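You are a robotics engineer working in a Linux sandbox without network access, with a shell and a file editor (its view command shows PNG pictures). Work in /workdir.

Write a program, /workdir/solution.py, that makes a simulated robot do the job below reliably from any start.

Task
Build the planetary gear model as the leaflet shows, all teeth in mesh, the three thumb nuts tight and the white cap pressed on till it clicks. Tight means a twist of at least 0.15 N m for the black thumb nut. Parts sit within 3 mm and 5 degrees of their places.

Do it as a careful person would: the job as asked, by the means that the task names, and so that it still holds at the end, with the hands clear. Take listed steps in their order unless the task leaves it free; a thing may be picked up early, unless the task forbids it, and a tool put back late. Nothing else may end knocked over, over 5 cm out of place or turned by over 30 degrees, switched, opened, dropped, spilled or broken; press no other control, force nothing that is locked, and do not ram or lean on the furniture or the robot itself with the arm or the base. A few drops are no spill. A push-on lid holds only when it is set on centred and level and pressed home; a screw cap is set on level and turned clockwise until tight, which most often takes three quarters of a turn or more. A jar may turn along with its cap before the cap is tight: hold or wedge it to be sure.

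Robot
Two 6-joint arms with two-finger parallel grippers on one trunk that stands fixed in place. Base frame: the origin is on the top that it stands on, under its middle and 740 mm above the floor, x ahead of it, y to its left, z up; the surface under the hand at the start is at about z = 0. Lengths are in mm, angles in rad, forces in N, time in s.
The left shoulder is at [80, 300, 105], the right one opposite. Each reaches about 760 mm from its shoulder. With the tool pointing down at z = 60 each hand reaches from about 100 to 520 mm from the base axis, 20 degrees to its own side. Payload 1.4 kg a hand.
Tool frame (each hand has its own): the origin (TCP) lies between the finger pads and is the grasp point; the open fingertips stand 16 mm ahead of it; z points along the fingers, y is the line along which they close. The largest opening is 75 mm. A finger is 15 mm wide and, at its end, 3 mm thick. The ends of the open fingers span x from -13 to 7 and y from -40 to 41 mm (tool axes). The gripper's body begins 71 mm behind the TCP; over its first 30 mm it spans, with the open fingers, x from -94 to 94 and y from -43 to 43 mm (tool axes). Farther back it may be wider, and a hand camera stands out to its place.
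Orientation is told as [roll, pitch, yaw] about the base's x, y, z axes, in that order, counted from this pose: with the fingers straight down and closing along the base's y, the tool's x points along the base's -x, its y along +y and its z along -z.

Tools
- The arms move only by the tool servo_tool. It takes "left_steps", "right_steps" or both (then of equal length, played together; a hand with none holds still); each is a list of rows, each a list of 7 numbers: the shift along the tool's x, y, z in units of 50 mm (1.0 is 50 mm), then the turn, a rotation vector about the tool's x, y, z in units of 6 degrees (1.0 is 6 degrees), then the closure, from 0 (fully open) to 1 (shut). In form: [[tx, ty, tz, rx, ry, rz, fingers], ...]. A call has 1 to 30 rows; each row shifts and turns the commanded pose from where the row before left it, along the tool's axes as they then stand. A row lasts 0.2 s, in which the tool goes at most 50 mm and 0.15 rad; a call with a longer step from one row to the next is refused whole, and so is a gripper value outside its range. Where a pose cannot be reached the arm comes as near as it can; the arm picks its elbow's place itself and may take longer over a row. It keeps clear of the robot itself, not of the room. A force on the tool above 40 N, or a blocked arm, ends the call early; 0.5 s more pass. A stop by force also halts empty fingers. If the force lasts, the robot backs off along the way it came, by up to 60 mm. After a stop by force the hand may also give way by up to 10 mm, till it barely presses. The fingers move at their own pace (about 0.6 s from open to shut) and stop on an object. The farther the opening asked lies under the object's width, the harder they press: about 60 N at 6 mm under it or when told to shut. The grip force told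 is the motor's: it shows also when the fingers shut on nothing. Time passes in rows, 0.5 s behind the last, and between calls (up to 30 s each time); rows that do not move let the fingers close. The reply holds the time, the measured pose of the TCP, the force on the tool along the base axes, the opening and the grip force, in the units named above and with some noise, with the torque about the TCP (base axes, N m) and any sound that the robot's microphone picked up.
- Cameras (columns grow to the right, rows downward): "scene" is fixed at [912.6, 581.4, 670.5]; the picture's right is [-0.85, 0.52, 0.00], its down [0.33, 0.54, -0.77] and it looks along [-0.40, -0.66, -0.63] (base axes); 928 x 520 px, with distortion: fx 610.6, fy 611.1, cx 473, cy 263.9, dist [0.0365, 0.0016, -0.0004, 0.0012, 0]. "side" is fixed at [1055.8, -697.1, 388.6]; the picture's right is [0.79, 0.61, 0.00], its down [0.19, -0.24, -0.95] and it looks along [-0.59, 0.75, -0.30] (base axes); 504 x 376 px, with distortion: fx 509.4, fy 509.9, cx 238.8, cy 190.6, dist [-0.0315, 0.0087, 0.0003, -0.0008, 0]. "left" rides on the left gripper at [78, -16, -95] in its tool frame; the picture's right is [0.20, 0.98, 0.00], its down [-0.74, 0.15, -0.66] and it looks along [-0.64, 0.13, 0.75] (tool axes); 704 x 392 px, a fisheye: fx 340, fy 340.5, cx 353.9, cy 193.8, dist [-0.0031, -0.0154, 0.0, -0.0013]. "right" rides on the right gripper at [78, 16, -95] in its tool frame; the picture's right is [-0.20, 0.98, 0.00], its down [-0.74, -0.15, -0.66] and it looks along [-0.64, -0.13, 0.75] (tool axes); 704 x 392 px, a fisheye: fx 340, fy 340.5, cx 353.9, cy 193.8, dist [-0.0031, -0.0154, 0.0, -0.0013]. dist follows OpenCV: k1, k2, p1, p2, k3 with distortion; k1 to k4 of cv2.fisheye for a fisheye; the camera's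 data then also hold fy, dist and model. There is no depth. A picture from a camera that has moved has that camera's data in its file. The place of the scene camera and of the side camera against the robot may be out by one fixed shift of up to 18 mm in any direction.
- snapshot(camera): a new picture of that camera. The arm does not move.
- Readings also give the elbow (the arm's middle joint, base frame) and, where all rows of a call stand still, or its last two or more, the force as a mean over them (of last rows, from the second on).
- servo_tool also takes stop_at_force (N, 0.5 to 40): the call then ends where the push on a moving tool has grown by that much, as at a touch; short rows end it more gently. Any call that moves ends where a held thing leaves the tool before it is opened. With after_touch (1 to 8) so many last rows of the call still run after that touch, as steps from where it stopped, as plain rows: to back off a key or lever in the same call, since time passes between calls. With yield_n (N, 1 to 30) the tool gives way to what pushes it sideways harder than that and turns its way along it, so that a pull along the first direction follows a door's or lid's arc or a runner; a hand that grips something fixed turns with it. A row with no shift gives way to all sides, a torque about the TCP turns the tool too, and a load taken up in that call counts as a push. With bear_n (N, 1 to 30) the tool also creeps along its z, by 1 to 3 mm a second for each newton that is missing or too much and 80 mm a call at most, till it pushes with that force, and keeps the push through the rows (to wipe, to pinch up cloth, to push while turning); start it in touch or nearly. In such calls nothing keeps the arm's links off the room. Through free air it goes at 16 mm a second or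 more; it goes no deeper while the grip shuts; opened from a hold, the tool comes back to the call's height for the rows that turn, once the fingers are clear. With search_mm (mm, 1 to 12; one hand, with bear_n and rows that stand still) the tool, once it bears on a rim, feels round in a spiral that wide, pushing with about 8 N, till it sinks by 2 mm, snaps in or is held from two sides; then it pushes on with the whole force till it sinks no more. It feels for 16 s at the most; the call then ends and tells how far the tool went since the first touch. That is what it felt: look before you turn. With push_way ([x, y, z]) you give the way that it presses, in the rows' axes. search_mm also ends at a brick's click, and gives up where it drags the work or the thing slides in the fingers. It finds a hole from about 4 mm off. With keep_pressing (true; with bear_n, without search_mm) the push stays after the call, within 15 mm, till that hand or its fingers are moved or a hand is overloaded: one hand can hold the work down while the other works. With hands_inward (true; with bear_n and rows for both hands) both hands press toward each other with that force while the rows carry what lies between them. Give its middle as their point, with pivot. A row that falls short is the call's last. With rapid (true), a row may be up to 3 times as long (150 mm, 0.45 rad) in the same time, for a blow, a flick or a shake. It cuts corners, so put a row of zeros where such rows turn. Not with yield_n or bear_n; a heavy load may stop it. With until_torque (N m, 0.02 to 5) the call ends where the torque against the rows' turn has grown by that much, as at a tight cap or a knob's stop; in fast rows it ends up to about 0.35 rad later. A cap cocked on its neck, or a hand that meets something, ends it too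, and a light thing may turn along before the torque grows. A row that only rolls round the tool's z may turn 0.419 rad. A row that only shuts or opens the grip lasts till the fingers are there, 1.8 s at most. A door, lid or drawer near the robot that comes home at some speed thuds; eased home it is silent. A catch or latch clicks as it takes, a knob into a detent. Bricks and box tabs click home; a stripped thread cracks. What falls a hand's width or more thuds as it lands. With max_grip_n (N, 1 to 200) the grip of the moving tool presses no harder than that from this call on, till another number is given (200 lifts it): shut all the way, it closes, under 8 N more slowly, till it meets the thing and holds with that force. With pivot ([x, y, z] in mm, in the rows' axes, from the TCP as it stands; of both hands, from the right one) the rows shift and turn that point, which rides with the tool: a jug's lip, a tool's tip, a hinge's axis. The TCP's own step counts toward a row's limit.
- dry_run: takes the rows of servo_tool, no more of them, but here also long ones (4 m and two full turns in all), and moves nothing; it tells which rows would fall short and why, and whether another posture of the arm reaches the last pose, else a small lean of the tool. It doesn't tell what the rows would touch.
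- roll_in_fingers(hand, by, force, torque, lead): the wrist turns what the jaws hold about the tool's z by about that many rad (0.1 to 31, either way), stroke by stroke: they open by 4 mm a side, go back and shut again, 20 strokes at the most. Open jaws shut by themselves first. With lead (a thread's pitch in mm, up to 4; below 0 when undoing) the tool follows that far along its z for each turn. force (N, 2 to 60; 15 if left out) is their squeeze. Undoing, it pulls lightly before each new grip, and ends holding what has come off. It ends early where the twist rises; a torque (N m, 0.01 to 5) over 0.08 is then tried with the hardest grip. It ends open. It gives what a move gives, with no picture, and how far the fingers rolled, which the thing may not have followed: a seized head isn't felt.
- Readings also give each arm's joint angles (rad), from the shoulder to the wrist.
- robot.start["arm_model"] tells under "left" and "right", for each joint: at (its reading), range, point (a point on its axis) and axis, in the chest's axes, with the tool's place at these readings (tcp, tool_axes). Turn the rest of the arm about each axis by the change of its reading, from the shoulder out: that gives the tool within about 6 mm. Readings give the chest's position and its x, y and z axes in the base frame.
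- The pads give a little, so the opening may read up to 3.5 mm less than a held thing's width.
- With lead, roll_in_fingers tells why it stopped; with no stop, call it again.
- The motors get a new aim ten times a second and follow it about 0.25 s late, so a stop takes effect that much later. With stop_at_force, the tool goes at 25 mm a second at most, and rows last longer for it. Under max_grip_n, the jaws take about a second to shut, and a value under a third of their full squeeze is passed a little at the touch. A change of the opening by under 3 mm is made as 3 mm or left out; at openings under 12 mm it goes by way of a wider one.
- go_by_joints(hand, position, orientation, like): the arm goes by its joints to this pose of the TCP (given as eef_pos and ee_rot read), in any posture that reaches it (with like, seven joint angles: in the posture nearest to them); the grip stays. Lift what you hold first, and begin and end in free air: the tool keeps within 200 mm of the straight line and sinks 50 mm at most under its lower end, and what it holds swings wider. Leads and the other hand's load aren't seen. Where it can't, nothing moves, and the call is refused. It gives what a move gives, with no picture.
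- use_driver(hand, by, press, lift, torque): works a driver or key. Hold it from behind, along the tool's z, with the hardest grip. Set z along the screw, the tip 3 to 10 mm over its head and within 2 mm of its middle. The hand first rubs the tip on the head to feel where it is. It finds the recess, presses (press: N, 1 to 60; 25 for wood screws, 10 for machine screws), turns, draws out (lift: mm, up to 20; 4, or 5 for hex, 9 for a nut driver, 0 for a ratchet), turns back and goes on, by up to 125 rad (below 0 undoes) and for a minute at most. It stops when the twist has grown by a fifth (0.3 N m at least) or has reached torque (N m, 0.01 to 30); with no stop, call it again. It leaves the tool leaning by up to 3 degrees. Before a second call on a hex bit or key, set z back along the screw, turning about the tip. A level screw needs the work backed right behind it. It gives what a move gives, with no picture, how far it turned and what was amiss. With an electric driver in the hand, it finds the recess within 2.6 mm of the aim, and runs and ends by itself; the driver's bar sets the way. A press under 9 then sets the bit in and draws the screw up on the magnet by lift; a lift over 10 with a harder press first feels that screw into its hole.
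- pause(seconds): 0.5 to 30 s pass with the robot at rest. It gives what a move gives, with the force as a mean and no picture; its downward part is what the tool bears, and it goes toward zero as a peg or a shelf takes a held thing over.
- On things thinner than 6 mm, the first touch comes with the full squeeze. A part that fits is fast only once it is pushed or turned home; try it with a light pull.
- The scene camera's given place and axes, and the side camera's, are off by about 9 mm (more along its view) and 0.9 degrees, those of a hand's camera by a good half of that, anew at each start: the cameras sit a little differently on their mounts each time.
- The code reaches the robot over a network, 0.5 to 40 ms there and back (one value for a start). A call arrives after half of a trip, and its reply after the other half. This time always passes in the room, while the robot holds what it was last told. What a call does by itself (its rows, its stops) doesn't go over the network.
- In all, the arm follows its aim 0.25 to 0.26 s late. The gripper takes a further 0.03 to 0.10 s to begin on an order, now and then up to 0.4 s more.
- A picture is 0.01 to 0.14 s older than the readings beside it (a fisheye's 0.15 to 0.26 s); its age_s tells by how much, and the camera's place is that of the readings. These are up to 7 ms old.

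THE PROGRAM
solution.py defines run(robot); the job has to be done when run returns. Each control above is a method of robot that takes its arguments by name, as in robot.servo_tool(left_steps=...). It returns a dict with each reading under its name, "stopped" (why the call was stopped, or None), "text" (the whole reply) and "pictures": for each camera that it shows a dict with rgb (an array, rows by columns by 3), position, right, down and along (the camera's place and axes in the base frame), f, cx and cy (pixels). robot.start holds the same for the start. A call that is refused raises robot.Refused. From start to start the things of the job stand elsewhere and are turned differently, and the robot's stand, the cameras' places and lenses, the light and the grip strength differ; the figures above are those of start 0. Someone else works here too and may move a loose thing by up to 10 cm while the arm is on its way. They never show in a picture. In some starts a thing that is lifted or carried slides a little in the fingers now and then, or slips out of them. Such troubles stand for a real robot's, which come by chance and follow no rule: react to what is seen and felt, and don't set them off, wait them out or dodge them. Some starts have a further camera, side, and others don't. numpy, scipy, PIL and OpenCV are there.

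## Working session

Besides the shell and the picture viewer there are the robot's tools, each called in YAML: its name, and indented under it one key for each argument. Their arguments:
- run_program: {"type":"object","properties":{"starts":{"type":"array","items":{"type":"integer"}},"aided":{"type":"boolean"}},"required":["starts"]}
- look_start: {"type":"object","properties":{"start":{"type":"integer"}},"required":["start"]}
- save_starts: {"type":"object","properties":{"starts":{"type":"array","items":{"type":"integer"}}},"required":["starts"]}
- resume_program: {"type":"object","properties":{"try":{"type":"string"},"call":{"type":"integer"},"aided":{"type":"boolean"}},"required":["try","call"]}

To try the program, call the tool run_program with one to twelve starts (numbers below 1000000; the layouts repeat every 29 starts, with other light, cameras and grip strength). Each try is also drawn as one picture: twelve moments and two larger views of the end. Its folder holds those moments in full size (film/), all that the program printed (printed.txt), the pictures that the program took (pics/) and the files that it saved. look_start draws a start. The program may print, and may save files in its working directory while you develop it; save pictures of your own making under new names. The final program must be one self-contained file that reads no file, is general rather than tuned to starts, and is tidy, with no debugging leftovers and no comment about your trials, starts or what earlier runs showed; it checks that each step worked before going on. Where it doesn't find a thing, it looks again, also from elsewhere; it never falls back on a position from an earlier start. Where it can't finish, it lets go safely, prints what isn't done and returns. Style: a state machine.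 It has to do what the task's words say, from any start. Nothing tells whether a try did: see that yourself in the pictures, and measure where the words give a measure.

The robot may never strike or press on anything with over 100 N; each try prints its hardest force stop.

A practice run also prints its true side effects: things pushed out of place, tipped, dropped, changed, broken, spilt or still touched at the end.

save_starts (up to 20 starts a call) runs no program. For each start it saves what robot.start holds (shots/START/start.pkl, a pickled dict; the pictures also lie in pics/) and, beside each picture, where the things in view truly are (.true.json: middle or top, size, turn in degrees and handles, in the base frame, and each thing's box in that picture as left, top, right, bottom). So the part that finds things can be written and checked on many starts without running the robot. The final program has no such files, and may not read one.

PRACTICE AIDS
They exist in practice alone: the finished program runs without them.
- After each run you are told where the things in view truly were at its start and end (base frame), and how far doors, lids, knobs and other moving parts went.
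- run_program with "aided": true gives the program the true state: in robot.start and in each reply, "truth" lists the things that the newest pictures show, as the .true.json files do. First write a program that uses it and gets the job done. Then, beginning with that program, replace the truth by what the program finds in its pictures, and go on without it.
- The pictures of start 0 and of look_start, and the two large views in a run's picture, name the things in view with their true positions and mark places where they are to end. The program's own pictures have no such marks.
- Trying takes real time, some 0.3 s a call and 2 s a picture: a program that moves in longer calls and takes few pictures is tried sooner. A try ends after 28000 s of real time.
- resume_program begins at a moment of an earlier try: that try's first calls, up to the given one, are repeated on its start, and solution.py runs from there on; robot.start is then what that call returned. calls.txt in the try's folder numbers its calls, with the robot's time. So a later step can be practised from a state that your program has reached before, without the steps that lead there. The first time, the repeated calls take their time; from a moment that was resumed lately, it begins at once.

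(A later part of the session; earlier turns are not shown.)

```bash
cd /workdir; cat src/a_geometry.py src/b_shapes.py
```

```text
import cv2
import numpy as np
from numpy.linalg import inv, norm
from scipy.spatial.transform import Rotation

DEG = np.pi / 180
UP = np.array([0.0, 0.0, 1.0])


class Trouble(Exception):
    """A step did not come off; the text says what was seen or felt."""


# ---------------------------------------------------------------- rigid motions

def turned(vector):
    """The rotation matrix of a rotation vector."""
    return cv2.Rodrigues(np.array(vector, float))[0]


def turn_of(matrix):
    """The rotation vector of a rotation matrix."""
    return Rotation.from_matrix(matrix).as_rotvec()


def frame(place=(0, 0, 0), axes=None):
    pose = np.eye(4)
    pose[:3, 3] = place
    if axes is not None:
        pose[:3, :3] = axes
    return pose


def upright(place, yaw=0.0):
    return frame(place, turned(yaw * UP))


def carry(pose, points):
    return np.asarray(points, float) @ pose[:3, :3].T + pose[:3, 3]


def nudged(pose, step):
    """The pose after a shift and a turn (six numbers) in its own axes."""
    return pose @ frame(step[:3], turned(step[3:]))


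def step_between(first, second):
    relative = inv(first) @ second
    return np.r_[relative[:3, 3], turn_of(relative[:3, :3])]


def raised(pose, height):
    return frame(height * UP) @ pose


def swung(pose, point, vector):
    """The pose turned about a fixed point."""
    return frame(point, turned(vector)) @ frame(-np.asarray(point)) @ pose


def yaw_of(pose):
    return np.arctan2(pose[1, 0] - pose[0, 1], pose[0, 0] + pose[1, 1])


def lean_of(pose):
    return np.arccos(np.clip(pose[2, 2], -1, 1))


def wrap(angle, period=2 * np.pi):
    return (angle + period / 2) % period - period / 2


def polar(radius, angle, z=0.0):
    return np.array([radius * np.cos(angle), radius * np.sin(angle), z])


def hand_axes(heading, lean):
    """Fingers pointing down, leaning towards the heading and closing across it."""
    return turned(heading * UP) @ turned([0, -lean, 0]) @ np.diag([-1.0, 1.0, -1.0])


def spread(across, up, tip, yaw):
    """The covariance of an upright thing's pose."""
    return np.diag(np.square([across, across, up, tip, tip, yaw]))


# ---------------------------------------------------------------- what things look like

def ring_edge(radius, z, at=(0, 0), arc=(0, 2 * np.pi)):
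    """Points on a level circle, each with its tangent."""
    count = int(np.clip(radius * (arc[1] - arc[0]) / 1.6, 12, 150))
    a = arc[0] + (np.arange(count) + 0.5) * (arc[1] - arc[0]) / count
    return np.c_[at[0] + radius * np.cos(a), at[1] + radius * np.sin(a), np.full(count, z),
                 -np.sin(a), np.cos(a), np.zeros(count)]


def line_edge(start, end, pitch=1.6):
    """Points on a straight edge, each with its tangent."""
    start, way = np.array(start, float), np.subtract(end, start)
    count = max(2, round(norm(way) / pitch))
    share = (np.arange(count)[:, None] + 0.5) / count
    return np.c_[start + way * share, np.tile(way / norm(way), (count, 1))]


def repeated(edges, fold):
    """The edges, set all round the axis so many times."""
    edges = np.vstack(edges)
    turns = [turned(2 * np.pi * k / fold * UP).T for k in range(fold)]
    return [np.c_[edges[:, :3] @ axes, edges[:, 3:] @ axes] for axes in turns]


class Shape:
    """A thing's edges and bulk in its own frame, whose z is its axis.

    edges: what can be seen without knowing how the thing is turned; marks: what shows its turn,
    fold times round; walls: upright cylinders (x, y, radius, z0, z1), seen by their outlines;
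    tubes: solids (x, y, outer radius, inner radius, z0, z1) that hide what lies behind them.
    """

    def __init__(self, edges=(), walls=(), tubes=(), marks=(), fold=1):
        self.edges, self.walls, self.marks, self.fold = list(edges), walls, list(marks), fold
        self.tubes = np.array(tubes, float).reshape(-1, 6)

    def outline(self, eye, marks=True):
        edges = self.edges + (self.marks if marks else [])
        for x, y, radius, low, high in self.walls:
            towards = np.arctan2(eye[1] - y, eye[0] - x)
            aside = np.arccos(min(1, radius / np.hypot(eye[0] - x, eye[1] - y)))
            for angle in (towards - aside, towards + aside):
                foot = polar(radius, angle) + (x, y, 0)
                edges = edges + [line_edge(foot + low * UP, foot + high * UP)]
        return np.vstack(edges)

    def hides(self, points, eye):
        """Which of the points lie behind this thing for the eye."""
        x, y, outer, inner, low, high = self.tubes.T
        way = eye - points
        dx, dy = points[:, :1] - x, points[:, 1:2] - y
        a = way[:, :1] ** 2 + way[:, 1:2] ** 2 + 1e-9
        b, c = dx * way[:, :1] + dy * way[:, 1:2], dx * dx + dy * dy

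        def within(radius):
            root = np.sqrt(np.maximum(b * b - a * (c - radius ** 2), 0))
            return (-b - root) / a, (-b + root) / a

        levels = np.sort([(z - points[:, 2:]) / (way[:, 2:] + 1e-9) for z in (low + 0.1, high - 0.1)], 0)
        enter, leave = within(outer - 0.1)
        enter = np.maximum(np.maximum(enter, levels[0]), 0)
        leave = np.minimum(np.minimum(leave, levels[1]), 1)
        bore_in, bore_out = within(inner + 0.1)
        return ((enter < leave) & ~((inner > 0) & (bore_in <= enter) & (leave <= bore_out))).any(1)


STUDS = [polar(45, k * 120 * DEG + np.pi)[:2] for k in range(3)]
PLATE_TOP = 9.4           # above the kit board
SEAT, CENTRE_TOP, SHOULDER, STUD_TOP = 0.9, 16.5, 20.7, 39.6      # above the plate


def plate_shape():
    edges = repeated([line_edge((85, -74, 0), (85, 74, 0), 3)], 4)
    edges += [ring_edge(8, SEAT - 0.2, at) for at in STUDS + [(0, 0)]]
    walls = [(0, 0, 5.85, 3, CENTRE_TOP - 2)]
    tubes = [(0, 0, 6, 0, 0, CENTRE_TOP)]
    for x, y in STUDS:
        walls += [(x, y, 5.85, 3, SHOULDER - 2), (x, y, 2.5, SHOULDER + 2, STUD_TOP - 3)]
        tubes += [(x, y, 5.85, 0, 0, SHOULDER), (x, y, 2.5, 0, 0, STUD_TOP)]
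    return Shape(edges, walls, tubes)


def gear_marks():
    return repeated([line_edge((20, 0, 17), (25, 0, 17)), line_edge((25.5, 0, 3), (25.5, 0, 14), 2.5)], 15)


PLATE = plate_shape()
BEARING = Shape([ring_edge(14, 8), ring_edge(11.6, 8), ring_edge(8.4, 8), ring_edge(6, 8), ring_edge(14, 0)],
                [(0, 0, 14, 1, 7)], [(0, 0, 14, 6, 0, 8)])
PLANET = Shape([ring_edge(19, 17), ring_edge(6.2, 17)], (), [(0, 0, 25.5, 6.2, 0, 17)], gear_marks(), 15)
SUN = Shape([ring_edge(19, 17), ring_edge(8.5, 17)], [(0, 0, 8.5, 19, 36), (0, 0, 4.2, 53, 58)],
            [(0, 0, 25.5, 0, 0, 17), (0, 0, 8.5, 0, 17, 50), (0, 0, 4.2, 0, 50, 60)], gear_marks(), 15)
RING = Shape([ring_edge(78, 19), ring_edge(71.3, 19), ring_edge(78, 0)], (), [(0, 0, 78, 65, 0, 19)],
             repeated([line_edge((66, 0, 19), (70.5, 0, 19))], 45), 45)
NUT = Shape([ring_edge(11.3, 14), ring_edge(2.8, 14), ring_edge(11.7, 0.4)], [(0, 0, 12, 2, 12)],
            [(0, 0, 11.7, 0, 0, 13)])
CAP = Shape([ring_edge(7.2, 14), ring_edge(10, 11.5), ring_edge(10, 0)], [(0, 0, 10, 1, 10.5)],
            [(0, 0, 10, 0, 0, 11.5), (0, 0, 7.2, 0, 0, 14)])
WHEEL = Shape([ring_edge(26.8, 11), ring_edge(20.6, 11), ring_edge(12, 14), ring_edge(27, 0)],
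              [(0, 0, 27, 1, 10)], [(0, 0, 26.8, 20.6, 0, 11), (0, 0, 12, 0, 0, 14)],
              repeated([line_edge((7.2, -3.4, 14), (7.2, 3.4, 14))], 6), 6)
CARRIER = Shape([ring_edge(9, 6)], (),
                [(0, 0, 14, 9, 0, 6)] + [(*(k * at), 7, 0, 0, 6) for at in STUDS for k in (0.4, 0.6, 0.8, 1)],
                repeated([ring_edge(3, 6, (-45, 0)), ring_edge(9, 6, (-45, 0), (60 * DEG, 300 * DEG)),
                          line_edge((-16, 6.5, 6), (-37, 6.5, 6)), line_edge((-16, -6.5, 6), (-37, -6.5, 6)),
                          ring_edge(15, 6, arc=(-28 * DEG, 28 * DEG))], 3), 3)

# The leaflet's frame lies on the table under the middle of its lower edge; it leans back along -x.
LEAFLET_HALF, LEAFLET_FOOT, LEAFLET_TOP = 210, np.array([0.0, 0.0, 5.0]), np.array([-148.5, 0.0, 267.0])
LEAFLET_CORNERS = np.array([end + (0, side * LEAFLET_HALF, 0) for end, side in
                            ((LEAFLET_FOOT, -1), (LEAFLET_FOOT, 1), (LEAFLET_TOP, 1), (LEAFLET_TOP, -1))])
LEAFLET = Shape([line_edge(LEAFLET_CORNERS[k - 1], LEAFLET_CORNERS[k], 5) for k in range(4)])

# A finger's outline as its own hand's camera sees it; y counts from the pad outwards.
FINGER = np.array([(-64.08, 2.33, -50), (-6.31, -1.13, 14.22), (5.5, -0.5, 16), (6.08, 1.91, 15.8),
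                   (6.28, 6.66, -11.5), (6.44, 22.65, -50)])


def finger_points(points, side, opening):
    return (points + (0, opening / 2, 0)) * (1, side, 1)


def open_fingers_shape():
    edges = []
    for side in (1, -1):
        corners = finger_points(FINGER, side, 75)
        for k, (start, end) in enumerate([(0.4, 0.95), (0.15, 0.85), (0.25, 0.75), (0.05, 0.9), (0.1, 0.7)]):
            way = corners[k + 1] - corners[k]
            edges.append(line_edge(corners[k] + start * way, corners[k] + end * way, 0.4 if k == 2 else 2))
    return Shape(edges)


OPEN_FINGERS = open_fingers_shape()
```

```bash
cd /workdir; cat src/c_vision.py
```

```text
# ---------------------------------------------------------------- pictures

class Fit:
    """A thing as found in a picture: pose, its covariance, and the share of its edges that were seen."""

    def __init__(self, pose, cover, support, count):
        self.pose, self.cover, self.support, self.count = pose, cover, support, count


class View:
    """A picture together with its lens and the camera's pose."""

    def __init__(self, picture, pose=None):
        self.rgb = np.asarray(picture["rgb"], np.float32)
        self.focal = np.array([picture["f"], picture.get("fy", picture["f"])])
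        self.centre = np.array([picture["cx"], picture["cy"]])
        self.dist = list(picture.get("dist", [0] * 5))
        self.fisheye = picture.get("model") == "fisheye"
        axes = np.array([picture["right"], picture["down"], picture["along"]], float).T
        self.pose = frame(picture["position"], Rotation.from_matrix(axes).as_matrix()) if pose is None else pose
        self.clear = np.zeros(self.rgb.shape[:2], np.uint8)
        self.clear[3:-3, 3:-3] = 1
        if self.fisheye:
            rows, columns = np.indices(self.clear.shape)
            self.clear[np.hypot(columns - self.centre[0], rows - self.centre[1]) > 342] = 0
        self._fields = {}

    def pixels(self, points):
        """Where points, given in the camera's frame, show."""
        k = self.dist
        if self.fisheye:
            aside = np.hypot(points[..., 0], points[..., 1]) + 1e-9
            angle = np.arctan2(aside, points[..., 2])
            bent = angle * np.polyval([k[3], k[2], k[1], k[0], 1], angle ** 2)
            return points[..., :2] * (bent / aside)[..., None] * self.focal + self.centre
        x, y = points[..., 0] / points[..., 2], points[..., 1] / points[..., 2]
        r2 = x * x + y * y
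        gain = np.polyval([k[4], k[1], k[0], 1], r2)
        bent = [x * gain + 2 * k[2] * x * y + k[3] * (r2 + 2 * x * x),
                y * gain + 2 * k[3] * x * y + k[2] * (r2 + 2 * y * y)]
        return np.stack(bent, -1) * self.focal + self.centre

    def project(self, points):
        return self.pixels(carry(inv(self.pose), points))

    def sample(self, image, pixels, how=cv2.INTER_LINEAR):
        """The image's values at an array of pixels."""
        pixels = np.asarray(pixels, np.float32)
        values = cv2.remap(image, pixels if pixels.ndim == 3 else pixels[None], None, how)
        return values if pixels.ndim == 3 else values[0]

    def in_sight(self, points, others=()):
        """Which points are in the picture and not behind the fingers or the given (shape, pose) pairs."""
        seen = self.sample(self.clear, self.project(points), cv2.INTER_NEAREST) > 0
        for shape, pose in others:
            back = inv(pose)
            seen &= ~shape.hides(carry(back, points), carry(back, self.pose[:3, 3]))
        return seen

    def blank_fingers(self, tool, opening):
        base = np.array([(-70, 0, -62), (-70, 24, -62), (7, 0, -62), (7, 28, -62)])
        mask = np.zeros_like(self.clear)
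        for side in (1, -1):
            for part in (FINGER[:5], np.vstack([FINGER[[0, 1, 4, 5]], base])):
                corners = finger_points(part, side, opening)
                rims = np.linspace(corners[:, None], corners[None], 5).reshape(-1, 3)
                hull = cv2.convexHull(self.project(carry(tool, rims)).round().astype(np.int32))
                cv2.fillConvexPoly(mask, hull, 1)
        self.clear[cv2.dilate(mask, np.ones((5, 5), np.uint8)) > 0] = 0

    def edge_field(self, blur):
        """The strength and direction of the picture's edges, as doubled angles."""
        if 0 not in self._fields:
            smooth = cv2.GaussianBlur(self.rgb, (0, 0), 0.8)
            gx, gy = cv2.Sobel(smooth, -1, 1, 0) / 8, cv2.Sobel(smooth, -1, 0, 1) / 8
            field = np.dstack([(gx * gx - gy * gy).sum(2), 2 * (gx * gy).sum(2)])
            size = norm(field, axis=2, keepdims=True) + 1e-6
            self._fields[0] = field / size * np.minimum(np.sqrt(size) / 12, 1) * self.clear[..., None]
        if blur not in self._fields:
            self._fields[blur] = cv2.GaussianBlur(self._fields[0], (0, 0), blur)
        return self._fields[blur]

    def edges_of(self, shape, pose, others=(), marks=True):
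        """The shape's edge points that this picture should show."""
        edges = shape.outline(carry(inv(pose), self.pose[:3, 3]), marks)
        return edges[self.in_sight(carry(pose, edges[:, :3]), [(shape, pose), *others])]

    def drawn(self, edges, pose):
        """Pixels and normals of edge points."""
        pixels = self.project(carry(pose, edges[:, :3]))
        along = self.project(carry(pose, edges[:, :3] + 0.1 * edges[:, 3:])) - pixels
        return pixels, along[:, ::-1] * (1, -1) / (norm(along, axis=1, keepdims=True) + 1e-9)

    def slopes(self, edges, pose):
        """How the pixels move with each of the six numbers of a small step of the pose."""
        pixels = self.project(carry(pose, edges[:, :3]))
        sizes = [0.01] * 3 + [1e-4] * 3
        return np.array([(self.project(carry(nudged(pose, step), edges[:, :3])) - pixels) / size
                         for size, step in zip(sizes, np.diag(sizes))])

    def match(self, pixels, normals, blur):
        """How well the picture's edges lie along the given ones."""
        doubled = np.c_[normals[:, 0] ** 2 - normals[:, 1] ** 2, 2 * normals[:, 0] * normals[:, 1]]
        return (self.sample(self.edge_field(blur), pixels) * doubled.astype(np.float32)).sum((-1, -2))

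    def nearest_edges(self, pixels, normals, reach):
        """Distance along each normal to the likeliest edge, and that edge's strength."""
        steps = np.arange(-reach - 1, reach + 1.01, 0.5)
        across = pixels[:, None] + steps[:, None] * normals[:, None]
        along = (normals[:, ::-1] * (-1, 1))[:, None]
        profile = sum(self.sample(self.rgb, across + k * along) for k in (-0.8, 0, 0.8)) / 3
        rise = norm(profile[:, 2:] - profile[:, :-2], axis=2)
        before, here, after = rise[:, :-2], rise[:, 1:-1], rise[:, 2:]
        score = np.sqrt(here) * (here > before) * (here >= after) * np.exp(-0.5 * (steps[2:-2] / reach) ** 2)
        best = np.arange(len(pixels)), score.argmax(1)
        bend = np.minimum(before[best] - 2 * here[best] + after[best], -1e-6)
        offset = np.clip(0.25 * (before[best] - after[best]) / bend, -0.5, 0.5)
        return steps[2:-2][best[1]] + offset, here[best] * (score[best] > 0)

    def search(self, edges, pose, cover, seed):
        """The pose within the covariance whose edges match the picture best, by narrowing random draws."""
        rng = np.random.default_rng(seed)
        edges = rng.permutation(edges)[:250]
        start, prior, least = pose, inv(cover), cover * 1e-4
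        for _ in range(9):
            pixels, normals = self.drawn(edges, pose)
            steps = rng.multivariate_normal(np.zeros(6), cover * 1.7, 1500)
            moves = np.tensordot(steps, self.slopes(edges, pose), 1)
            blur = float(np.clip(round(np.abs(moves).mean() / 2.5), 1, 5))
            total = steps + step_between(start, pose)
            score = self.match(pixels + moves, normals, blur) / len(edges)
            best = steps[np.argsort(0.002 * ((total @ prior) * total).sum(1) - score)[:40]]
            pose, cover = nudged(pose, best.mean(0)), np.cov(best.T) * 0.8 + least
        return pose

    def refine(self, shape, pose, start, cover, others, marks):
        """Pulls the edges on to the picture's, held back by what was known (start and its covariance)."""
        prior = inv(cover)
        for reach in (3, 2, 2):
            edges = self.edges_of(shape, pose, others, marks)
            if len(edges) < 12:
                return Fit(start, cover, 0, 0)
            pixels, normals = self.drawn(edges, pose)
            gaps, strength = self.nearest_edges(pixels, normals, reach)
            rows = (self.slopes(edges, pose) * normals).sum(2).T
            step, gone = np.zeros(6), step_between(start, pose)
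            for _ in range(5):
                weights = np.clip(strength / 12 - 0.25, 0, 1) / (1 + ((gaps - rows @ step) / 0.5) ** 2) / 0.7 ** 2
                known = rows.T @ (rows * weights[:, None]) + prior
                step = np.linalg.solve(known, rows.T @ (weights * gaps) - prior @ gone)
            pose = nudged(pose, step)
        support = np.mean((strength > 5) & (np.abs(gaps - rows @ step) < 0.9))
        return Fit(pose, inv(known), support, len(edges))

    def best_turn(self, shape, pose, others):
        """The pose turned about its axis till the shape's marks match."""
        def score(turn):
            edges = self.edges_of(shape, turn, others)
            return self.match(*self.drawn(edges, turn), 1.0) / len(edges) if len(edges) else -1

        period = 2 * np.pi / shape.fold
        angles = np.linspace(-period / 2, period / 2, max(16, round(period / (1.5 * DEG))), endpoint=False)
        return max((pose @ upright((0, 0, 0), angle) for angle in angles), key=score)

    def track(self, shape, pose, cover, others=(), turn_known=True, tries=2):
        """Finds a thing near the pose where it is expected."""
        edges = self.edges_of(shape, pose, others, turn_known)
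        if len(edges) < 12:
            return Fit(pose, cover, 0, 0)
        guesses = [pose] + [self.search(edges, pose, cover, seed) for seed in range(tries)]
        fit = max((self.refine(shape, guess, pose, cover, others, turn_known) for guess in guesses),
                  key=lambda found: found.support * np.sqrt(found.count))
        if turn_known or not shape.marks:
            return fit
        turn = inv(fit.pose) @ self.best_turn(shape, fit.pose, others)
        back = np.kron(np.eye(2), turn[:3, :3])
        cover = back.T @ cover @ back + spread(0, 0, 0, 2 * DEG)
        return self.refine(shape, fit.pose @ turn, pose @ turn, cover, others, True)
```

```bash
cd /workdir; cat src/d_arm.py dev/ex.py dev/dv.py dev/view.py
```

```text
# ---------------------------------------------------------------- one arm

JOINTS = [0, 1, 3, 4, 5, 6]                                      # the third of the seven readings is fixed
STIFFNESS = np.array([70.0, 70.0, 60.0, 20.0, 12.0, 12.0])       # N m / rad
DRAG = np.array([4.0, 20.0, 16.0, 22.0, 12.0, 12.0]) / 1000      # a moving joint trails its command by this
SAG = np.array([0.0, 6.0, 7.0, 0.0, 0.0, 0.0]) / 1000            # the joint's weight pulls it this far
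BREAKAWAY = np.array([8.0, 44.0, 32.0, 28.0, 25.0, 21.0]) / 1000  # the least one-row pulse that moves a joint
PULSE_GAIN = np.array([0.5, 0.9, 0.9, 0.55, 0.6, 0.55])          # motion for each rad of pulse beyond that
PLAY = np.array([3.0, 1.5, 1.5, 3.0, 3.0, 3.0]) / 1000           # what no calibration tells of a joint
OPEN = 75.0


class Arm:
    """One arm, with what its camera has shown of where the hand truly is.

    errors holds the shift of the arm's base (3), the joints' offsets (6) and the step from the
    camera's nominal mount to its true one (6).
    """

    def __init__(self, robot, side):
        self.robot, self.side = robot, side
        model, chest = robot.start["arm_model"][side], np.array(robot.start["chest position"])
        self.zero = np.array(model["at"])[JOINTS]
        self.limits = np.array(model["range"])[JOINTS]
        self.pivots = np.array(model["point"])[JOINTS] + chest
        self.spindles = np.array(model["axis"])[JOINTS]
        self.spindles /= norm(self.spindles, axis=1, keepdims=True)
        self.tip = frame(model["tcp"] + chest, Rotation.from_matrix(np.transpose(model["tool_axes"])).as_matrix())
        s = 1 if side == "left" else -1
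        axes = [[0.2017 * s, -0.7392, -0.6426], [0.9794, 0.1527 * s, 0.1319 * s], [0, -0.656, 0.7548]]
        self.mount = frame((78, -16 * s, -95), Rotation.from_matrix(axes).as_matrix())
        self.errors = np.zeros(15)
        self.cover = np.diag(np.square([16, 16, 5] + [2.5 * DEG] * 6 + [6] * 3 + [0.6 * DEG] * 3))
        self.breakaway = np.array([BREAKAWAY, BREAKAWAY])
        self.read(robot.start)
        self.aim, self.closure = self.joints.copy(), 1 - min(self.opening / OPEN, 1)

    # -- kinematics

    def chain(self, joints):
        """The tool's pose by the nominal model, and its Jacobian."""
        pose, pivots, spindles = np.eye(4), [], []
        for pivot, spindle, angle in zip(self.pivots, self.spindles, joints - self.zero):
            pivots.append(carry(pose, pivot))
            spindles.append(pose[:3, :3] @ spindle)
            axes = turned(spindle * angle)
            pose = pose @ frame(pivot - axes @ pivot, axes)
        pose = pose @ self.tip
        return pose, np.hstack([np.cross(spindles, pose[:3, 3] - pivots), spindles]).T

    def tool_at(self, joints, errors=None):
        errors = self.errors if errors is None else errors
        return frame(errors[:3]) @ self.chain(joints + errors[3:9])[0]

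    def camera_at(self, joints, errors=None):
        errors = self.errors if errors is None else errors
        return self.tool_at(joints, errors) @ nudged(self.mount, errors[9:])

    @property
    def tool(self):
        return self.tool_at(self.joints)

    def miss(self, goal, joints):
        """Shift and turn from the tool to the goal, and the Jacobian there."""
        pose, jacobian = self.chain(joints + self.errors[3:9])
        return np.r_[goal[:3, 3] - pose[:3, 3] - self.errors[:3], turn_of(goal[:3, :3] @ pose[:3, :3].T)], jacobian

    def joints_for(self, goal, near=None):
        joints = np.array(self.aim if near is None else near)
        scale = np.array([1, 1, 1, 200, 200, 200])
        for _ in range(50):
            miss, jacobian = self.miss(goal, joints)
            miss, jacobian = miss * scale, jacobian * scale[:, None]
            if norm(miss) < 1e-3:
                return self.limits.mean(1) + wrap(joints - self.limits.mean(1))
            step = np.linalg.solve(jacobian.T @ jacobian + 0.01 * np.eye(6), jacobian.T @ miss)
            joints += step * min(1, 0.3 / np.abs(step).max())
        raise Trouble(f"the {self.side} arm cannot reach {goal[:3, 3].round()}")

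    def room(self, goal):
        """How far from its limit the tightest joint would be at this pose."""
        try:
            joints = self.joints_for(goal, self.zero)
        except Trouble:
            return -1.0
        return min((joints - self.limits[:, 0]).min(), (self.limits[:, 1] - joints).min())

    def bearing_to(self, place):
        way = place[:2] - self.pivots[0, :2] - self.errors[:2]
        return np.arctan2(way[1], way[0])

    # -- readings and commands

    def read(self, reply):
        rough = np.array(reply[f"{self.side}_joint angles"])[JOINTS]
        pose, jacobian = self.chain(rough)
        rows = jacobian[:3]
        gap = reply[f"{self.side}_eef_pos"] - pose[:3, 3]
        self.joints = rough + rows.T @ np.linalg.solve(rows @ rows.T + 200 ** 2 * np.eye(3), gap)
        self.opening = reply[f"{self.side}_gripper_width"]
        self.force = np.array(reply[f"{self.side}_force"])
        self.moment = np.array(reply[f"{self.side}_moment"])

    def play(self, path, opening=None, **options):
        """Commands the joint vectors of the path, a row each, with more rows where a step is too long."""
        if opening is not None:
            self.closure = float(np.clip(1 - opening / OPEN, 0, 1))
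        longest = np.array([45, 0.135]) * (3 if options.get("rapid") else 1)
        rows, last = [], self.aim
        for joints in path:
            joints = np.clip(joints, self.limits[:, 0] + 0.003, self.limits[:, 1] - 0.003)
            step = step_between(self.chain(last)[0], self.chain(joints)[0])
            pieces = int(max(norm(step[:3]) / longest[0], norm(step[3:]) / longest[1])) + 1
            poses = [self.chain(between)[0] for between in np.linspace(last, joints, pieces + 1)]
            for first, second, aim in zip(poses, poses[1:], np.linspace(last, joints, pieces + 1)[1:]):
                step = step_between(first, second)
                rows.append(([*step[:3] / 50, *step[3:] / (6 * DEG), self.closure], aim))
            last = joints
        for start in range(0, len(rows), 30):
            batch = rows[start:start + 30]
            reply = self.robot.servo_tool(**{f"{self.side}_steps": [[float(v) for v in row] for row, _ in batch]},
                                          **options)
            self.read(reply)
            self.aim = self.joints.copy() if reply["stopped"] else batch[-1][1]
            if reply["stopped"]:
                break
        return reply

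    def wait(self, seconds=0.5):
        self.read(self.robot.pause(seconds=seconds))

    def path_to(self, goal, stride, start=None):
        """Joint vectors along the straight line from the tool to the goal."""
        joints = self.joints if start is None else start
        pose = self.tool_at(joints)
        step = step_between(pose, goal)
        count = int(max(norm(step[:3]) / stride, norm(step[3:]) / (stride / 280))) + 1
        path = []
        for share in np.arange(1, count + 1) / count:
            joints = self.joints_for(nudged(pose, step * share), joints)
            path.append(joints)
        return path

    def lead(self, path):
        """The commands that make the joints keep to the path in spite of their friction."""
        ways = np.diff([self.joints] + list(path), axis=0)
        sense = np.clip((0.5 * ways + 0.1 * ways.sum(0)) / 0.002, -1, 1)
        return list(path + sense * DRAG - SAG)

    def move(self, *goals, stride=30, opening=None, **options):
        """Goes through the goals in straight lines and lets the joints rest at the last."""
        path = []
        for goal in goals:
            path += self.path_to(goal, stride, path[-1] if path else None)
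        commands = self.lead(path)
        reply = self.play(commands + [commands[-1], path[-1] - SAG], opening, **options)
        if reply["stopped"]:
            raise Trouble(f"the {self.side} arm was stopped: {reply['stopped']}")

    def settle(self, goal, across=0.35, up=0.7, turn=0.6 * DEG, tries=25):
        """Taps the joints, which stick, with short pulses till the tool is within the bounds."""
        scale = 1 / np.array([across, across, up, turn, turn, turn])
        for _ in range(tries):
            miss, jacobian = self.miss(goal, self.joints)
            miss, jacobian = miss * scale, jacobian * scale[:, None]
            if max(norm(miss[:2]), abs(miss[2]), np.abs(miss[3:]).max()) < 1:
                return True
            step = self.fewest_joints(miss, jacobian)
            side, moving = (step > 0).astype(int), step != 0
            rest = self.joints - SAG
            size = self.breakaway[side, range(6)] + np.minimum(0.8 * np.abs(step), 0.03) / PULSE_GAIN
            before = self.joints
            self.play([rest + np.sign(step) * size, rest + 0.5 * step], rapid=True)
            short = np.minimum(0.8 * np.abs(step), 0.03) - np.sign(step) * (self.joints - before)
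            learnt = np.clip(0.7 * short / PULSE_GAIN, -0.008, 0.005) + 0.05 * BREAKAWAY * (short > 0.5 * np.abs(step))
            self.breakaway[side, range(6)] += learnt * moving
            self.breakaway = np.clip(self.breakaway, 0.4 * BREAKAWAY, 1.7 * BREAKAWAY + 0.004)
        return False

    @staticmethod
    def fewest_joints(miss, jacobian):
        """A step that leaves little of the miss, sparing those joints that jump the most."""
        moving = np.ones(6, bool)

        def solved(which):
            step = np.zeros(6)
            step[which] = np.linalg.lstsq(jacobian[:, which], miss, rcond=None)[0]
            return step

        for joint in (2, 1, 3, 0, 4, 5):
            fewer = moving & (np.arange(6) != joint)
            if fewer.any() and np.abs(miss - jacobian @ solved(fewer)).max() < (0.8 if joint == 2 else 0.65):
                moving = fewer
        return solved(moving)

    def grip(self, opening, force=200):
        self.play([self.aim] * (8 if force < 200 else 4), opening, max_grip_n=force)

    # -- the hand's camera

    def look(self, blank=True):
        self.wait()
        picture = self.robot.snapshot(camera=self.side)["pictures"][self.side]
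        view = View(picture, self.camera_at(self.joints))
        if blank:
            view.blank_fingers(self.tool, self.opening)
        return view

    def learn(self, effect, expected, fit, prior):
        """Corrects the errors by a fit that was made with the given prior covariance."""
        gain = self.cover @ effect.T @ inv(prior)
        self.errors = self.errors + gain @ step_between(expected, fit.pose)
        self.cover = self.cover - gain @ (prior - fit.cover) @ gain.T

    def effect(self, pose, camera_at):
        """How a fixed thing seems to move with each of the errors."""
        camera = camera_at(self.errors)
        return np.array([step_between(pose, camera @ inv(camera_at(self.errors + step)) @ pose)
                         for step in np.eye(15) * 1e-4]).T / 1e-4

    def find_plate(self, view, plate, others=()):
        """Finds the plate, whose pose is the world's anchor, and learns the arm's errors from it."""
        effect = self.effect(plate, lambda errors: self.camera_at(self.joints, errors))
        play = effect[:, 3:9] * PLAY
        prior = effect @ self.cover @ effect.T + play @ play.T + spread(0.5, 0.5, 0.1 * DEG, 0.1 * DEG)
        fit = view.track(PLATE, plate, prior, others, tries=4 if prior[0, 0] > 25 else 1)
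        if fit.support < 0.55 or fit.count < 50:
            return None
        self.learn(effect, plate, fit, prior)
        camera = self.camera_at(self.joints)
        fit.pose, view.pose = camera @ inv(view.pose) @ fit.pose, camera
        return fit

    def find_fingers(self):
        """Learns how the camera sits on the hand from the outline of the open fingers."""
        view, tool = self.look(blank=False), self.tool
        effect = self.effect(tool, lambda errors: tool @ nudged(self.mount, errors[9:]))
        prior = effect @ self.cover @ effect.T + spread(0.1, 0.1, 0.3 * DEG, 0.3 * DEG)
        fit = view.track(OPEN_FINGERS, tool, prior, tries=4)
        if fit.support < 0.8:
            return False
        self.learn(effect, tool, fit, prior)
        return True


from dv import *
PLATE0=upright((460,-20,18.4))
FOLD=np.array([0,-.35,1.45,1.25,1.57,0])
def report():
    for n,name,kw,o in readlog('.'):
        for l in o.get('text','').split('\n'):
            if n and not l.startswith(('left_','right_','time_s','chest','left joints','right joints','stops so')) and l.strip() and name!='snapshot': print(n,l[:200])
def grasp(at,heading,lean,back=4):
    R=hand_axes(heading,lean); return frame(at-polar(back,heading)-R@(5.5,0,16),R)
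def eased(a,T,margin=.06):
    az=a.bearing_to(T[:3,3])
    for k in range(16):
        S=swung(T,T[:3,3],polar(-k*2*DEG,az+np.pi/2))
        if a.room(S)>margin: return S
    raise Trouble('reach')
def least_lean(a,spots,low=16):
    for l in range(low,45):
        if all(a.room(grasp(np.array(p,float),a.bearing_to(np.array(p))+t,l*DEG))>.09 for p,t in spots): return l*DEG
def travel(a,T,z=125):
    p=a.tool; h=max(z,p[2,3],T[2,3])
    a.move(eased(a,raised(p,max(0,z-p[2,3]))),eased(a,raised(T,max(0,z-T[2,3]))),eased(a,T))
def pick(a,shape,pose,floor,lean,width,turn=0,off=(0,0,0),force=40,others=(),back=4,heading=None,over=35,yawsd=.01,known=False):
    hd=a.bearing_to(pose[:3,3])+turn if heading is None else heading
    G=lambda pose:grasp(carry(pose,off)+floor*UP,hd,lean,back)
    travel(a,raised(G(pose),over)); v=a.look(); f=v.track(shape,pose,spread(5,3,.4*DEG,yawsd),others,known); show(v,[(shape,f.pose)],'far'); print('far %.2f %d'%(f.support,f.count),pp(f.pose)); pose=f.pose
    a.move(raised(G(pose),10),stride=10,opening=min(75,width+20)); a.settle(raised(G(pose),10),1.5,2.5,1*DEG)
    v=a.look(); f=v.track(shape,pose,spread(2,2,.4*DEG,2*DEG if shape.marks else .01),others); show(v,[(shape,f.pose)],'near'); print('near %.2f %d'%(f.support,f.count),pp(f.pose),sd(f.cover))
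    pose=upright(f.pose[:3,3],yaw_of(f.pose))
    a.move(raised(G(pose),2),stride=4); t=time.time(); ok=a.settle(G(pose),.6,.7); print('settle',ok,'%.1fs'%(time.time()-t),a.miss(G(pose),a.joints)[0][:3])
    held=inv(a.tool)@pose; a.grip(0,force); print('grip',a.opening,a.miss(G(pose),a.joints)[0][:3])
    v=a.look(); f=v.track(shape,a.tool@held,spread(1.5,1,1.5*DEG,2*DEG if shape.marks else .01)); show(v,[(shape,f.pose)],'grip'); print('gripped %.2f %d'%(f.support,f.count),pp(f.pose)); held=inv(a.tool)@f.pose
    a.move(eased(a,raised(a.tool,40)),stride=10)
    v=a.look(); f=v.track(shape,a.tool@held,spread(1.5,1,1.5*DEG,2*DEG if shape.marks else .01)); show(v,[(shape,f.pose)],'lift'); h2=inv(a.tool)@f.pose; print('lifted %.2f %d'%(f.support,f.count),pp(inv(held)@h2),sd(f.cover),'in hand',h2[:3,3])
    return h2
def sight(a,shape,held,built,name=''):
    v=a.look(); oth=[(s,PLATE0@T) for s,T in built]
    g=v.track(shape,a.tool@held,spread(1,1,1*DEG,1*DEG if shape.marks else .01),[(PLATE,PLATE0)]+oth); in_cam=inv(v.pose)@g.pose
    f=a.find_plate(v,PLATE0,oth+[(shape,g.pose)]); h2=inv(a.tool)@v.pose@in_cam
    show(v,[(PLATE,f.pose),(shape,a.tool@h2)],name,oth+[(shape,a.tool@h2)])
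    print(name,'plate %.2f %d'%(f.support,f.count),pp(inv(PLATE0)@f.pose),'held %.2f %d'%(g.support,g.count),pp(inv(held)@h2),'| part on plate',pp(inv(f.pose)@a.tool@h2))
    return f.pose,h2
def goal_for(a,spot,held,heading=None):
    """tool pose that puts the held part on the spot; with a heading the part's turn is free"""
    T=spot@inv(held)
    if heading is not None: T=swung(T,spot[:3,3],spot[:3,2]*wrap(heading-np.arctan2(-T[0,1],T[1,1])))
    return T
def rel(a,plate,held,at): 
    T=inv(plate)@a.tool@held; return '%s tip %s F %s'%(T[:3,3]-(*at,0),T[:2,2]/DEG,a.force)
import sys,os,pickle,time; sys.path.insert(0,'/workdir/dev')
import sol
from sol import *
from lab import Log,readlog
np.set_printoptions(precision=2,suppress=True,linewidth=190)
N=[0]
def overlay(view,items,s=2,others=()):
    im=cv2.resize(np.clip(view.rgb[...,::-1],0,255).astype('u1'),None,fx=s,fy=s,interpolation=cv2.INTER_CUBIC)
    for shape,pose in items:
        e=view.edges_of(shape,pose,others)
        if len(e):
            for u in (view.project(carry(pose,e[:,:3]))+.5)*s-.5: cv2.circle(im,(int(u[0]*16),int(u[1]*16)),14,(0,255,0) if shape in(RING,BEARING,WHEEL) else (0,0,255),-1,cv2.LINE_AA,4)
    return im[::-1,::-1] if view.fisheye else im
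def show(view,items,name='',others=()):
    N[0]+=1; cv2.imwrite('v%03d_%s.jpg'%(N[0],name),overlay(view,items,others=others))
def pp(T): return '%s r%s'%(T[:3,3],turn_of(T[:3,:3])/DEG)
def sd(c): return np.sqrt(np.diag(c))/np.array([1,1,1,DEG,DEG,DEG])
def errs(a): return '%s %s | %s %s'%(a.errors[:3],a.errors[3:9]/DEG,a.errors[9:12],a.errors[12:]/DEG)
def hand(p,heading,lean): return frame(p,hand_axes(heading*DEG,lean*DEG))
def save(name,**kw):
    for v in kw.values():
        if isinstance(v,Arm): v._r=v.robot; v.robot=None
    pickle.dump({k:({x:y for x,y in v.__dict__.items() if x!='_r'} if isinstance(v,Arm) else v) for k,v in kw.items()},open(name,'wb'))
    for v in kw.values():
        if isinstance(v,Arm): v.robot=v._r; del v._r
def restore(robot,name):
    d=pickle.load(open(name,'rb'))
    for k,v in d.items():
        if isinstance(v,dict) and 'spindles' in v: a=Arm.__new__(Arm); a.__dict__.update(v); a.robot=robot; d[k]=a
    return d
import cv2, numpy as np
def crop(im,c,r,s,flip=True):
    if isinstance(im,str): im=cv2.imread(im)
    rx,ry=(r,r) if np.isscalar(r) else r
    M=np.array([[s,0,(rx-c[0])*s],[0,s,(ry-c[1])*s]],float)
    o=cv2.warpAffine(im,M,(int(2*rx*s),int(2*ry*s)),flags=cv2.INTER_CUBIC)
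    return o[::-1,::-1].copy() if flip else o
def grid(ims,n,f='/tmp/m.png'):
    h=max(i.shape[0] for i in ims); w=max(i.shape[1] for i in ims)
    W=np.zeros((h*((len(ims)+n-1)//n),w*n,3),np.uint8)
    for k,i in enumerate(ims): W[k//n*h:k//n*h+i.shape[0],k%n*w:k%n*w+i.shape[1]]=i
    cv2.imwrite(f,W)
```

resume_program:
  try: "012_start0"
  call: 72

```text
start 0: the program crashed; ended at 411 s after 252 calls; force stops 0; side effects: none; picture: runs/013_start0/film.png
truly, at the start (base frame, mm): sealed bearing middle [555.0, 125.0, 13.0], turned 90.0 degrees; sealed bearing middle [555.0, -240.0, 13.0], turned 90.0 degrees; sealed bearing middle [555.0, -300.0, 13.0], turned 90.0 degrees; sealed bearing middle [555.0, -360.0, 13.0], turned 90.0 degrees; sun gear middle [375.0, 135.0, 39.0], turned 90.0 degrees; planet gear middle [370.0, -170.0, 18.0], turned 90.0 degrees; planet gear middle [455.0, -170.0, 18.0], turned 90.0 degrees; planet gear middle [540.0, -170.0, 18.0], turned 90.0 degrees; ring gear middle [415.0, -312.0, 19.0], turned 90.0 degrees; planet carrier middle [394.0, 275.0, 20.0], turned 90.0 degrees; hand wheel middle [470.0, 140.0, 16.0], turned 90.0 degrees; black thumb nut middle [555.0, 195.0, 16.0], turned 90.0 degrees; black thumb nut middle [555.0, 255.0, 16.0], turned 90.0 degrees; black thumb nut middle [555.0, 315.0, 16.0], turned 90.0 degrees; shaft cap middle [495.0, 235.0, 16.0], turned 90.0 degrees; gear model base middle [460.0, -20.0, 34.0], turned 90.0 degrees
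truly, at the end (base frame, mm): sealed bearing middle [555.0, 125.0, 13.0], turned 90.0 degrees; sealed bearing middle [461.0, -21.0, 39.0], turned 117.0 degrees; sealed bearing middle [416.0, -21.0, 42.0], turned 127.0 degrees; sealed bearing middle [485.0, -59.0, 44.0], turned 126.0 degrees; sun gear middle [375.0, 135.0, 39.0], turned 90.0 degrees; planet gear middle [370.0, -170.0, 18.0], turned 90.0 degrees; planet gear middle [455.0, -170.0, 18.0], turned 90.0 degrees; planet gear middle [540.0, -170.0, 18.0], turned 90.0 degrees; ring gear middle [415.0, -312.0, 19.0], turned 90.0 degrees; planet carrier middle [394.0, 275.0, 20.0], turned 90.0 degrees; hand wheel middle [470.0, 140.0, 16.0], turned 90.0 degrees; black thumb nut middle [555.0, 195.0, 16.0], turned 90.0 degrees; black thumb nut middle [555.0, 255.0, 16.0], turned 90.0 degrees; black thumb nut middle [555.0, 315.0, 16.0], turned 90.0 degrees; shaft cap middle [495.0, 235.0, 16.0], turned 90.0 degrees; gear model base middle [461.0, -21.0, 37.0], turned 90.0 degrees
0.29 -0.41] r[ 0.05  0.06 -0.04] held 0.92 134 [-0.32  0.03  0.21] r[ 0.04  0.   -0.01] | part on plate [-45.49  -0.14  17.42] r[ 0.23 -0.59 36.9 ]
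end 0.90 [-45.26   0.01  17.49] r[ 0.41 -0.71 -0.  ]
lean 16.0
far 0.97 189 [ 553.64 -362.64   10.14] r[-0.15 -0.15  0.  ]
near 0.92 189 [ 553.96 -363.67    9.64] r[-0.35 -0.18 -0.  ] [0.33 0.1  0.25 0.26 0.25 0.57]
settle False 77.3s [-1.35 -0.41 -1.13]
grip 26.8 [-1.73 -0.85 -1.78]
gripped 0.89 149 [ 554.22 -362.9    10.2 ] r[ 0.26 -0.15  0.05]
lifted 0.97 150 [ 0.77 -0.18 -0.51] r[-0.03 -0.44 -0.  ] [0.36 0.11 0.26 0.36 0.3  0.57] in hand [ 3.11 -0.36 19.61]
high plate 0.88 250 [ 1.22 -0.86  0.63] r[-0.17 -0.13 -0.15] held 1.00 150 [ 0.16 -0.05 -0.14] r[-0.14  0.09  0.01] | part on plate [ 22.12 -35.38  58.9 ] r[ 0.86 -0.73 36.37]
low plate 0.77 254 [-0.02 -1.59  0.2 ] r[-0.14  0.   -0.26] held 0.86 140 [-0.44  0.15  0.58] r[-0.36 -3.17  0.01] | part on plate [ 23.65 -38.68  23.44] r[ 0.27 -2.77 35.72]
False [ 4.49  2.78 34.39] tip [-1.91 -1.2 ] F [-7.1 -3.9 -3. ]
17.7 [ 3.27  1.58 26.  ] tip [-1.16 -0.76] F [-0.1  0.6  1.5]
11.7 [ 3.09  1.63 25.77] tip [-1.29 -0.84] F [1.9 1.4 4.2]
3 [ 2.52  1.86 25.25] tip [-1.89 -1.05] F [-0.2 -0.3  6. ]
in plate 0.67 241 [-0.36 -2.53  0.3 ] r[-0.45 -0.2   0.02] held 0.86 146 [ 0.26 -0.03  0.31] r[-0.41 -1.96  0.02] | part on plate [ 25.67 -36.07  25.22] r[ 1.04 -4.1  35.46]
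Traceback (most recent call last):
  File "solution.py", line 18, in run
    a.grip(45); a.move(raised(a.tool,50),stride=10); v=a.look(); f=a.find_plate(v,PLATE0,[(s,PLATE0@T) for s,T in built]); g=v.track(BEARING,f.pose@frame((*at,2)),spread(.5,4,1*DEG,.01),[(PLATE,f.pose)]); print('end %.2f'%g.support,pp(inv(f.pose)@g.pose)); show(v,[(BEARING,g.pose)],'end')
                ~~~~~~^^^^^^^^^^^^^^^^^^^^^^^^^^^^^
  File "/workdir/dev/sol.py", line 556, in move
    path += self.path_to(goal, stride, path[-1] if path else None)
            ~~~~~~~~~~~~^^^^^^^^^^^^^^^^^^^^^^^^^^^^^^^^^^^^^^^^^^
  File "/workdir/dev/sol.py", line 542, in path_to
    joints = self.joints_for(nudged(pose, step * share), joints)
  File "/workdir/dev/sol.py", line 480, in joints_for
    raise Trouble(f"the {self.side} arm cannot reach {goal[:3, 3].round()}")
sol.Trouble: the right arm cannot reach [482. -60.  83.]
```

View /workdir/start0/pics/000_scene.png

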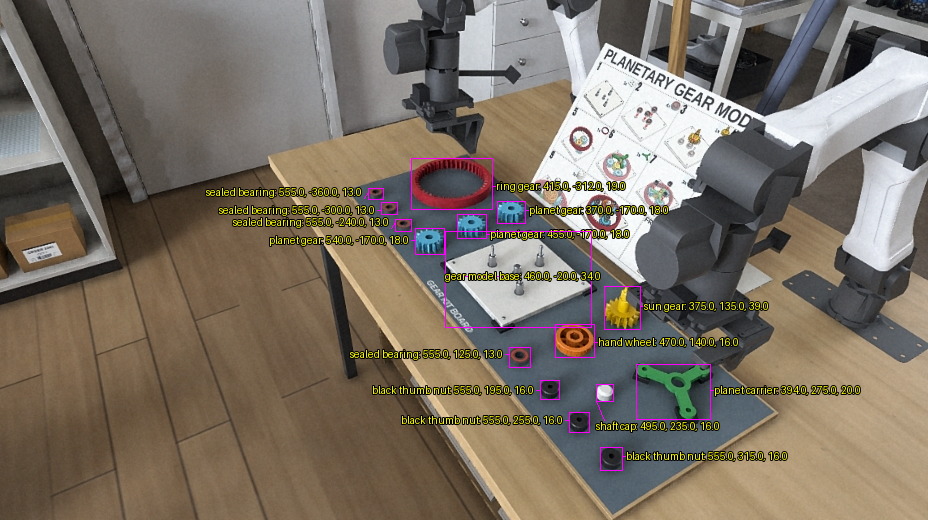

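```bash
cd /workdir/runs/013_start0; cat printed.txt | cut -c1-230; ls; tail -3 calls.txt | cut -c1-300
```

```text
0.95 261 [ 0.91 -0.55  0.58] r[ 0.05 -0.18 -0.04] [-15.73  -5.25   2.87] [ 0.19  0.41 -0.81 -2.34  0.59  3.31] | [-1.37 -5.85  4.61] [0.01 0.06 0.05]
0.88 161 [ 1.52 -2.94  0.24] r[-0.03 -0.06 -0.24] [-15.36  -6.89   5.41] [ 0.48  0.54 -0.41 -2.83  0.57  3.56] | [-1.2  -5.94  4.57] [-0.03 -0.01 -0.07]
0.87 167 [-1.1   2.47  1.02] r[ 0.17 -0.03  0.14] [-16.13  -5.69   4.73] [ 0.26  0.65 -0.7  -2.6   0.56  3.37] | [-1.31 -5.94  4.54] [-0.03  0.03 -0.05]
0.87 339 [-0.33 -0.04 -0.12] r[-0.07 -0.05 -0.04] [-16.08  -5.38   4.94] [ 0.21  0.61 -0.57 -2.69  0.53  3.33] | [-1.33 -5.87  4.54] [-0.01  0.04 -0.04]
lean 16.0
far 0.95 188 [ 554.52 -242.27   10.  ] r[-0.02 -0.13  0.  ]
near 0.92 189 [ 554.66 -243.88    9.5 ] r[-0.17 -0.35 -0.  ] [0.34 0.05 0.27 0.27 0.27 0.57]
settle False 139.0s [-1.3  -0.2  -0.99]
grip 26.8 [-1.42 -0.12 -1.1 ]
gripped 0.84 147 [ 555.03 -244.27    9.67] r[-0.18 -0.45 -0.02]
lifted 0.98 148 [ 0.76  0.01 -0.54] r[ 0.01 -0.17 -0.  ] [0.39 0.07 0.27 0.38 0.31 0.57] in hand [ 2.69 -0.43 19.44]
high plate 0.89 276 [ 1.29 -1.05  0.03] r[ 0.02 -0.04 -0.24] held 0.97 148 [-0.01  0.07  0.01] r[0.17 0.21 0.  ] | part on plate [ 0.32  2.18 62.61] r[ 0.88 -1.09 27.99]
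low plate 0.76 292 [ 0.44 -1.35  0.19] r[ 0.07 -0.07 -0.15] held 0.92 147 [-0.25 -0.04  0.18] r[-0.18 -0.03  0.02] | part on plate [ 1.4   0.05 19.4 ] r[-0.29 -0.23 27.43]
True [-0.41 -0.03 17.29] tip [0.52 0.38] F [-4.8 -2.3 -2.8]
13.5 [-0.3  -0.24 14.2 ] tip [0.12 0.09] F [7.9 6.1 2.3]
7.5 [-0.27  0.12 13.96] tip [ 0.01 -0.1 ] F [5.7 4.3 5.8]
3 [-0.27  0.18 12.82] tip [-0.31 -0.32] F [8.9 5.4 6.8]
in plate 0.77 283 [ 0.17 -1.13 -0.19] r[ 0.09  0.02 -0.2 ] held 0.93 148 [-0.19  0.02  0.15] r[ 0.07 -0.16  0.02] | part on plate [-0.14 -0.   13.4 ] r[ 0.29 -0.59 27.34]
end 0.91 [ 0.11  0.02 13.59] r[ 0.15 -0.58 -0.  ]
lean 16.0
far 0.95 189 [ 553.76 -302.54    9.56] r[-0.18 -0.14  0.  ]
near 0.92 189 [ 554.15 -303.74    9.68] r[-0.39 -0.28  0.  ] [0.33 0.07 0.26 0.26 0.25 0.57]
settle False 51.2s [-0.77 -0.14 -0.75]
grip 26.8 [-1.02 -0.05 -0.98]
gripped 0.84 146 [ 554.43 -304.14    9.99] r[-0.58  0.01 -0.01]
lifted 0.98 147 [ 0.91 -0.11 -0.61] r[-0.01 -0.33 -0.  ] [0.4  0.08 0.28 0.36 0.3  0.57] in hand [ 2.21 -0.44 19.42]
high plate 0.91 263 [ 0.73 -0.93 -0.7 ] r[ 0.05 -0.02 -0.19] held 0.95 147 [-0.06  0.05  0.08] r[ 0.01  0.07 -0.  ] | part on plate [-46.97   1.71  68.73] r[ 0.73 -1.25 37.58]
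low plate 0.83 319 [ 0.11  0.3  -0.02] r[ 0.08 -0.03  0.04] held 0.93 134 [-0.36  0.    0.26] r[-0.1   0.06 -0.  ] | part on plate [-44.73  -1.18  22.51] r[-0.21  0.32 36.97]
True [-0.26  0.13 22.59] tip [0.36 0.29] F [-2.9 -2.7 -0.9]
17.7 [-0.35  0.18 19.27] tip [0.18 0.32] F [5.7 3.6 3. ]
11.7 [ 0.02 -0.26 19.05] tip [-0.03  0.03] F [3.6 4.1 4.4]
3 [-0.08  0.15 16.88] tip [-0.43 -0.34] F [ 0.2 -0.3  3.8]
in plate 0.84 314 [ 0.07  0.29 -0.41] r[ 0.05  0.06 -0.04] held 0.92 134 [-0.32  0.03  0.21] r[ 0.04  0.   -0.01] | part on plate [-45.49  -0.14  17.42] r[ 0.23 -0.59 36.9 ]
end 0.90 [-45.26   0.01  17.49] r[ 0.41 -0.71 -0.  ]
lean 16.0
far 0.97 189 [ 553.64 -362.64   10.14] r[-0.15 -0.15  0.  ]
near 0.92 189 [ 553.96 -363.67    9.64] r[-0.35 -0.18 -0.  ] [0.33 0.1  0.25 0.26 0.25 0.57]
settle False 77.3s [-1.35 -0.41 -1.13]
grip 26.8 [-1.73 -0.85 -1.78]
gripped 0.89 149 [ 554.22 -362.9    10.2 ] r[ 0.26 -0.15  0.05]
lifted 0.97 150 [ 0.77 -0.18 -0.51] r[-0.03 -0.44 -0.  ] [0.36 0.11 0.26 0.36 0.3  0.57] in hand [ 3.11 -0.36 19.61]
high plate 0.88 250 [ 1.22 -0.86  0.63] r[-0.17 -0.13 -0.15] held 1.00 150 [ 0.16 -0.05 -0.14] r[-0.14  0.09  0.01] | part on plate [ 22.12 -35.38  58.9 ] r[ 0.86 -0.73 36.37]
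low plate 0.77 254 [-0.02 -1.59  0.2 ] r[-0.14  0.   -0.26] held 0.86 140 [-0.44  0.15  0.58] r[-0.36 -3.17  0.01] | part on plate [ 23.65 -38.68  23.44] r[ 0.27 -2.77 35.72]
False [ 4.49  2.78 34.39] tip [-1.91 -1.2 ] F [-7.1 -3.9 -3. ]
17.7 [ 3.27  1.58 26.  ] tip [-1.16 -0.76] F [-0.1  0.6  1.5]
11.7 [ 3.09  1.63 25.77] tip [-1.29 -0.84] F [1.9 1.4 4.2]
3 [ 2.52  1.86 25.25] tip [-1.89 -1.05] F [-0.2 -0.3  6. ]
in plate 0.67 241 [-0.36 -2.53  0.3 ] r[-0.45 -0.2   0.02] held 0.86 146 [ 0.26 -0.03  0.31] r[-0.41 -1.96  0.02] | part on plate [ 25.67 -36.07  25.22] r[ 1.04 -4.1  35.46]
Traceback (most recent call last):
  File "solution.py", line 18, in run
    a.grip(45); a.move(raised(a.tool,50),stride=10); v=a.look(); f=a.find_plate(v,PLATE0,[(s,PLATE0@T) for s,T in built]); g=v.track(BEARING,f.pose@frame((*at,2)),spread(.5,4,1*DEG,.01),[(PLATE,f.pose)]); print('end %.2f'%g.suppor
                ~~~~~~^^^^^^^^^^^^^^^^^^^^^^^^^^^^^
  File "/workdir/dev/sol.py", line 556, in move
    path += self.path_to(goal, stride, path[-1] if path else None)
            ~~~~~~~~~~~~^^^^^^^^^^^^^^^^^^^^^^^^^^^^^^^^^^^^^^^^^^
  File "/workdir/dev/sol.py", line 542, in path_to
    joints = self.joints_for(nudged(pose, step * share), joints)
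  File "/workdir/dev/sol.py", line 480, in joints_for
    raise Trouble(f"the {self.side} arm cannot reach {goal[:3, 3].round()}")
sol.Trouble: the right arm cannot reach [482. -60.  83.]
calls.txt
film
film.png
log.pkl
pics
printed.txt
solution.py
v001_.jpg
v002_.jpg
v003_.jpg
v004_.jpg
v005_far.jpg
v006_near.jpg
v007_grip.jpg
v008_lift.jpg
v009_high.jpg
v010_low.jpg
v011_in.jpg
v012_end.jpg
v013_far.jpg
v014_near.jpg
v015_grip.jpg
v016_lift.jpg
v017_high.jpg
v018_low.jpg
v019_in.jpg
v020_end.jpg
v021_far.jpg
v022_near.jpg
v023_grip.jpg
v024_lift.jpg
v025_high.jpg
v026_low.jpg
v027_in.jpg
322 409.2 s pause
323 409.2 s snapshot
324 411.0 s servo_tool
```

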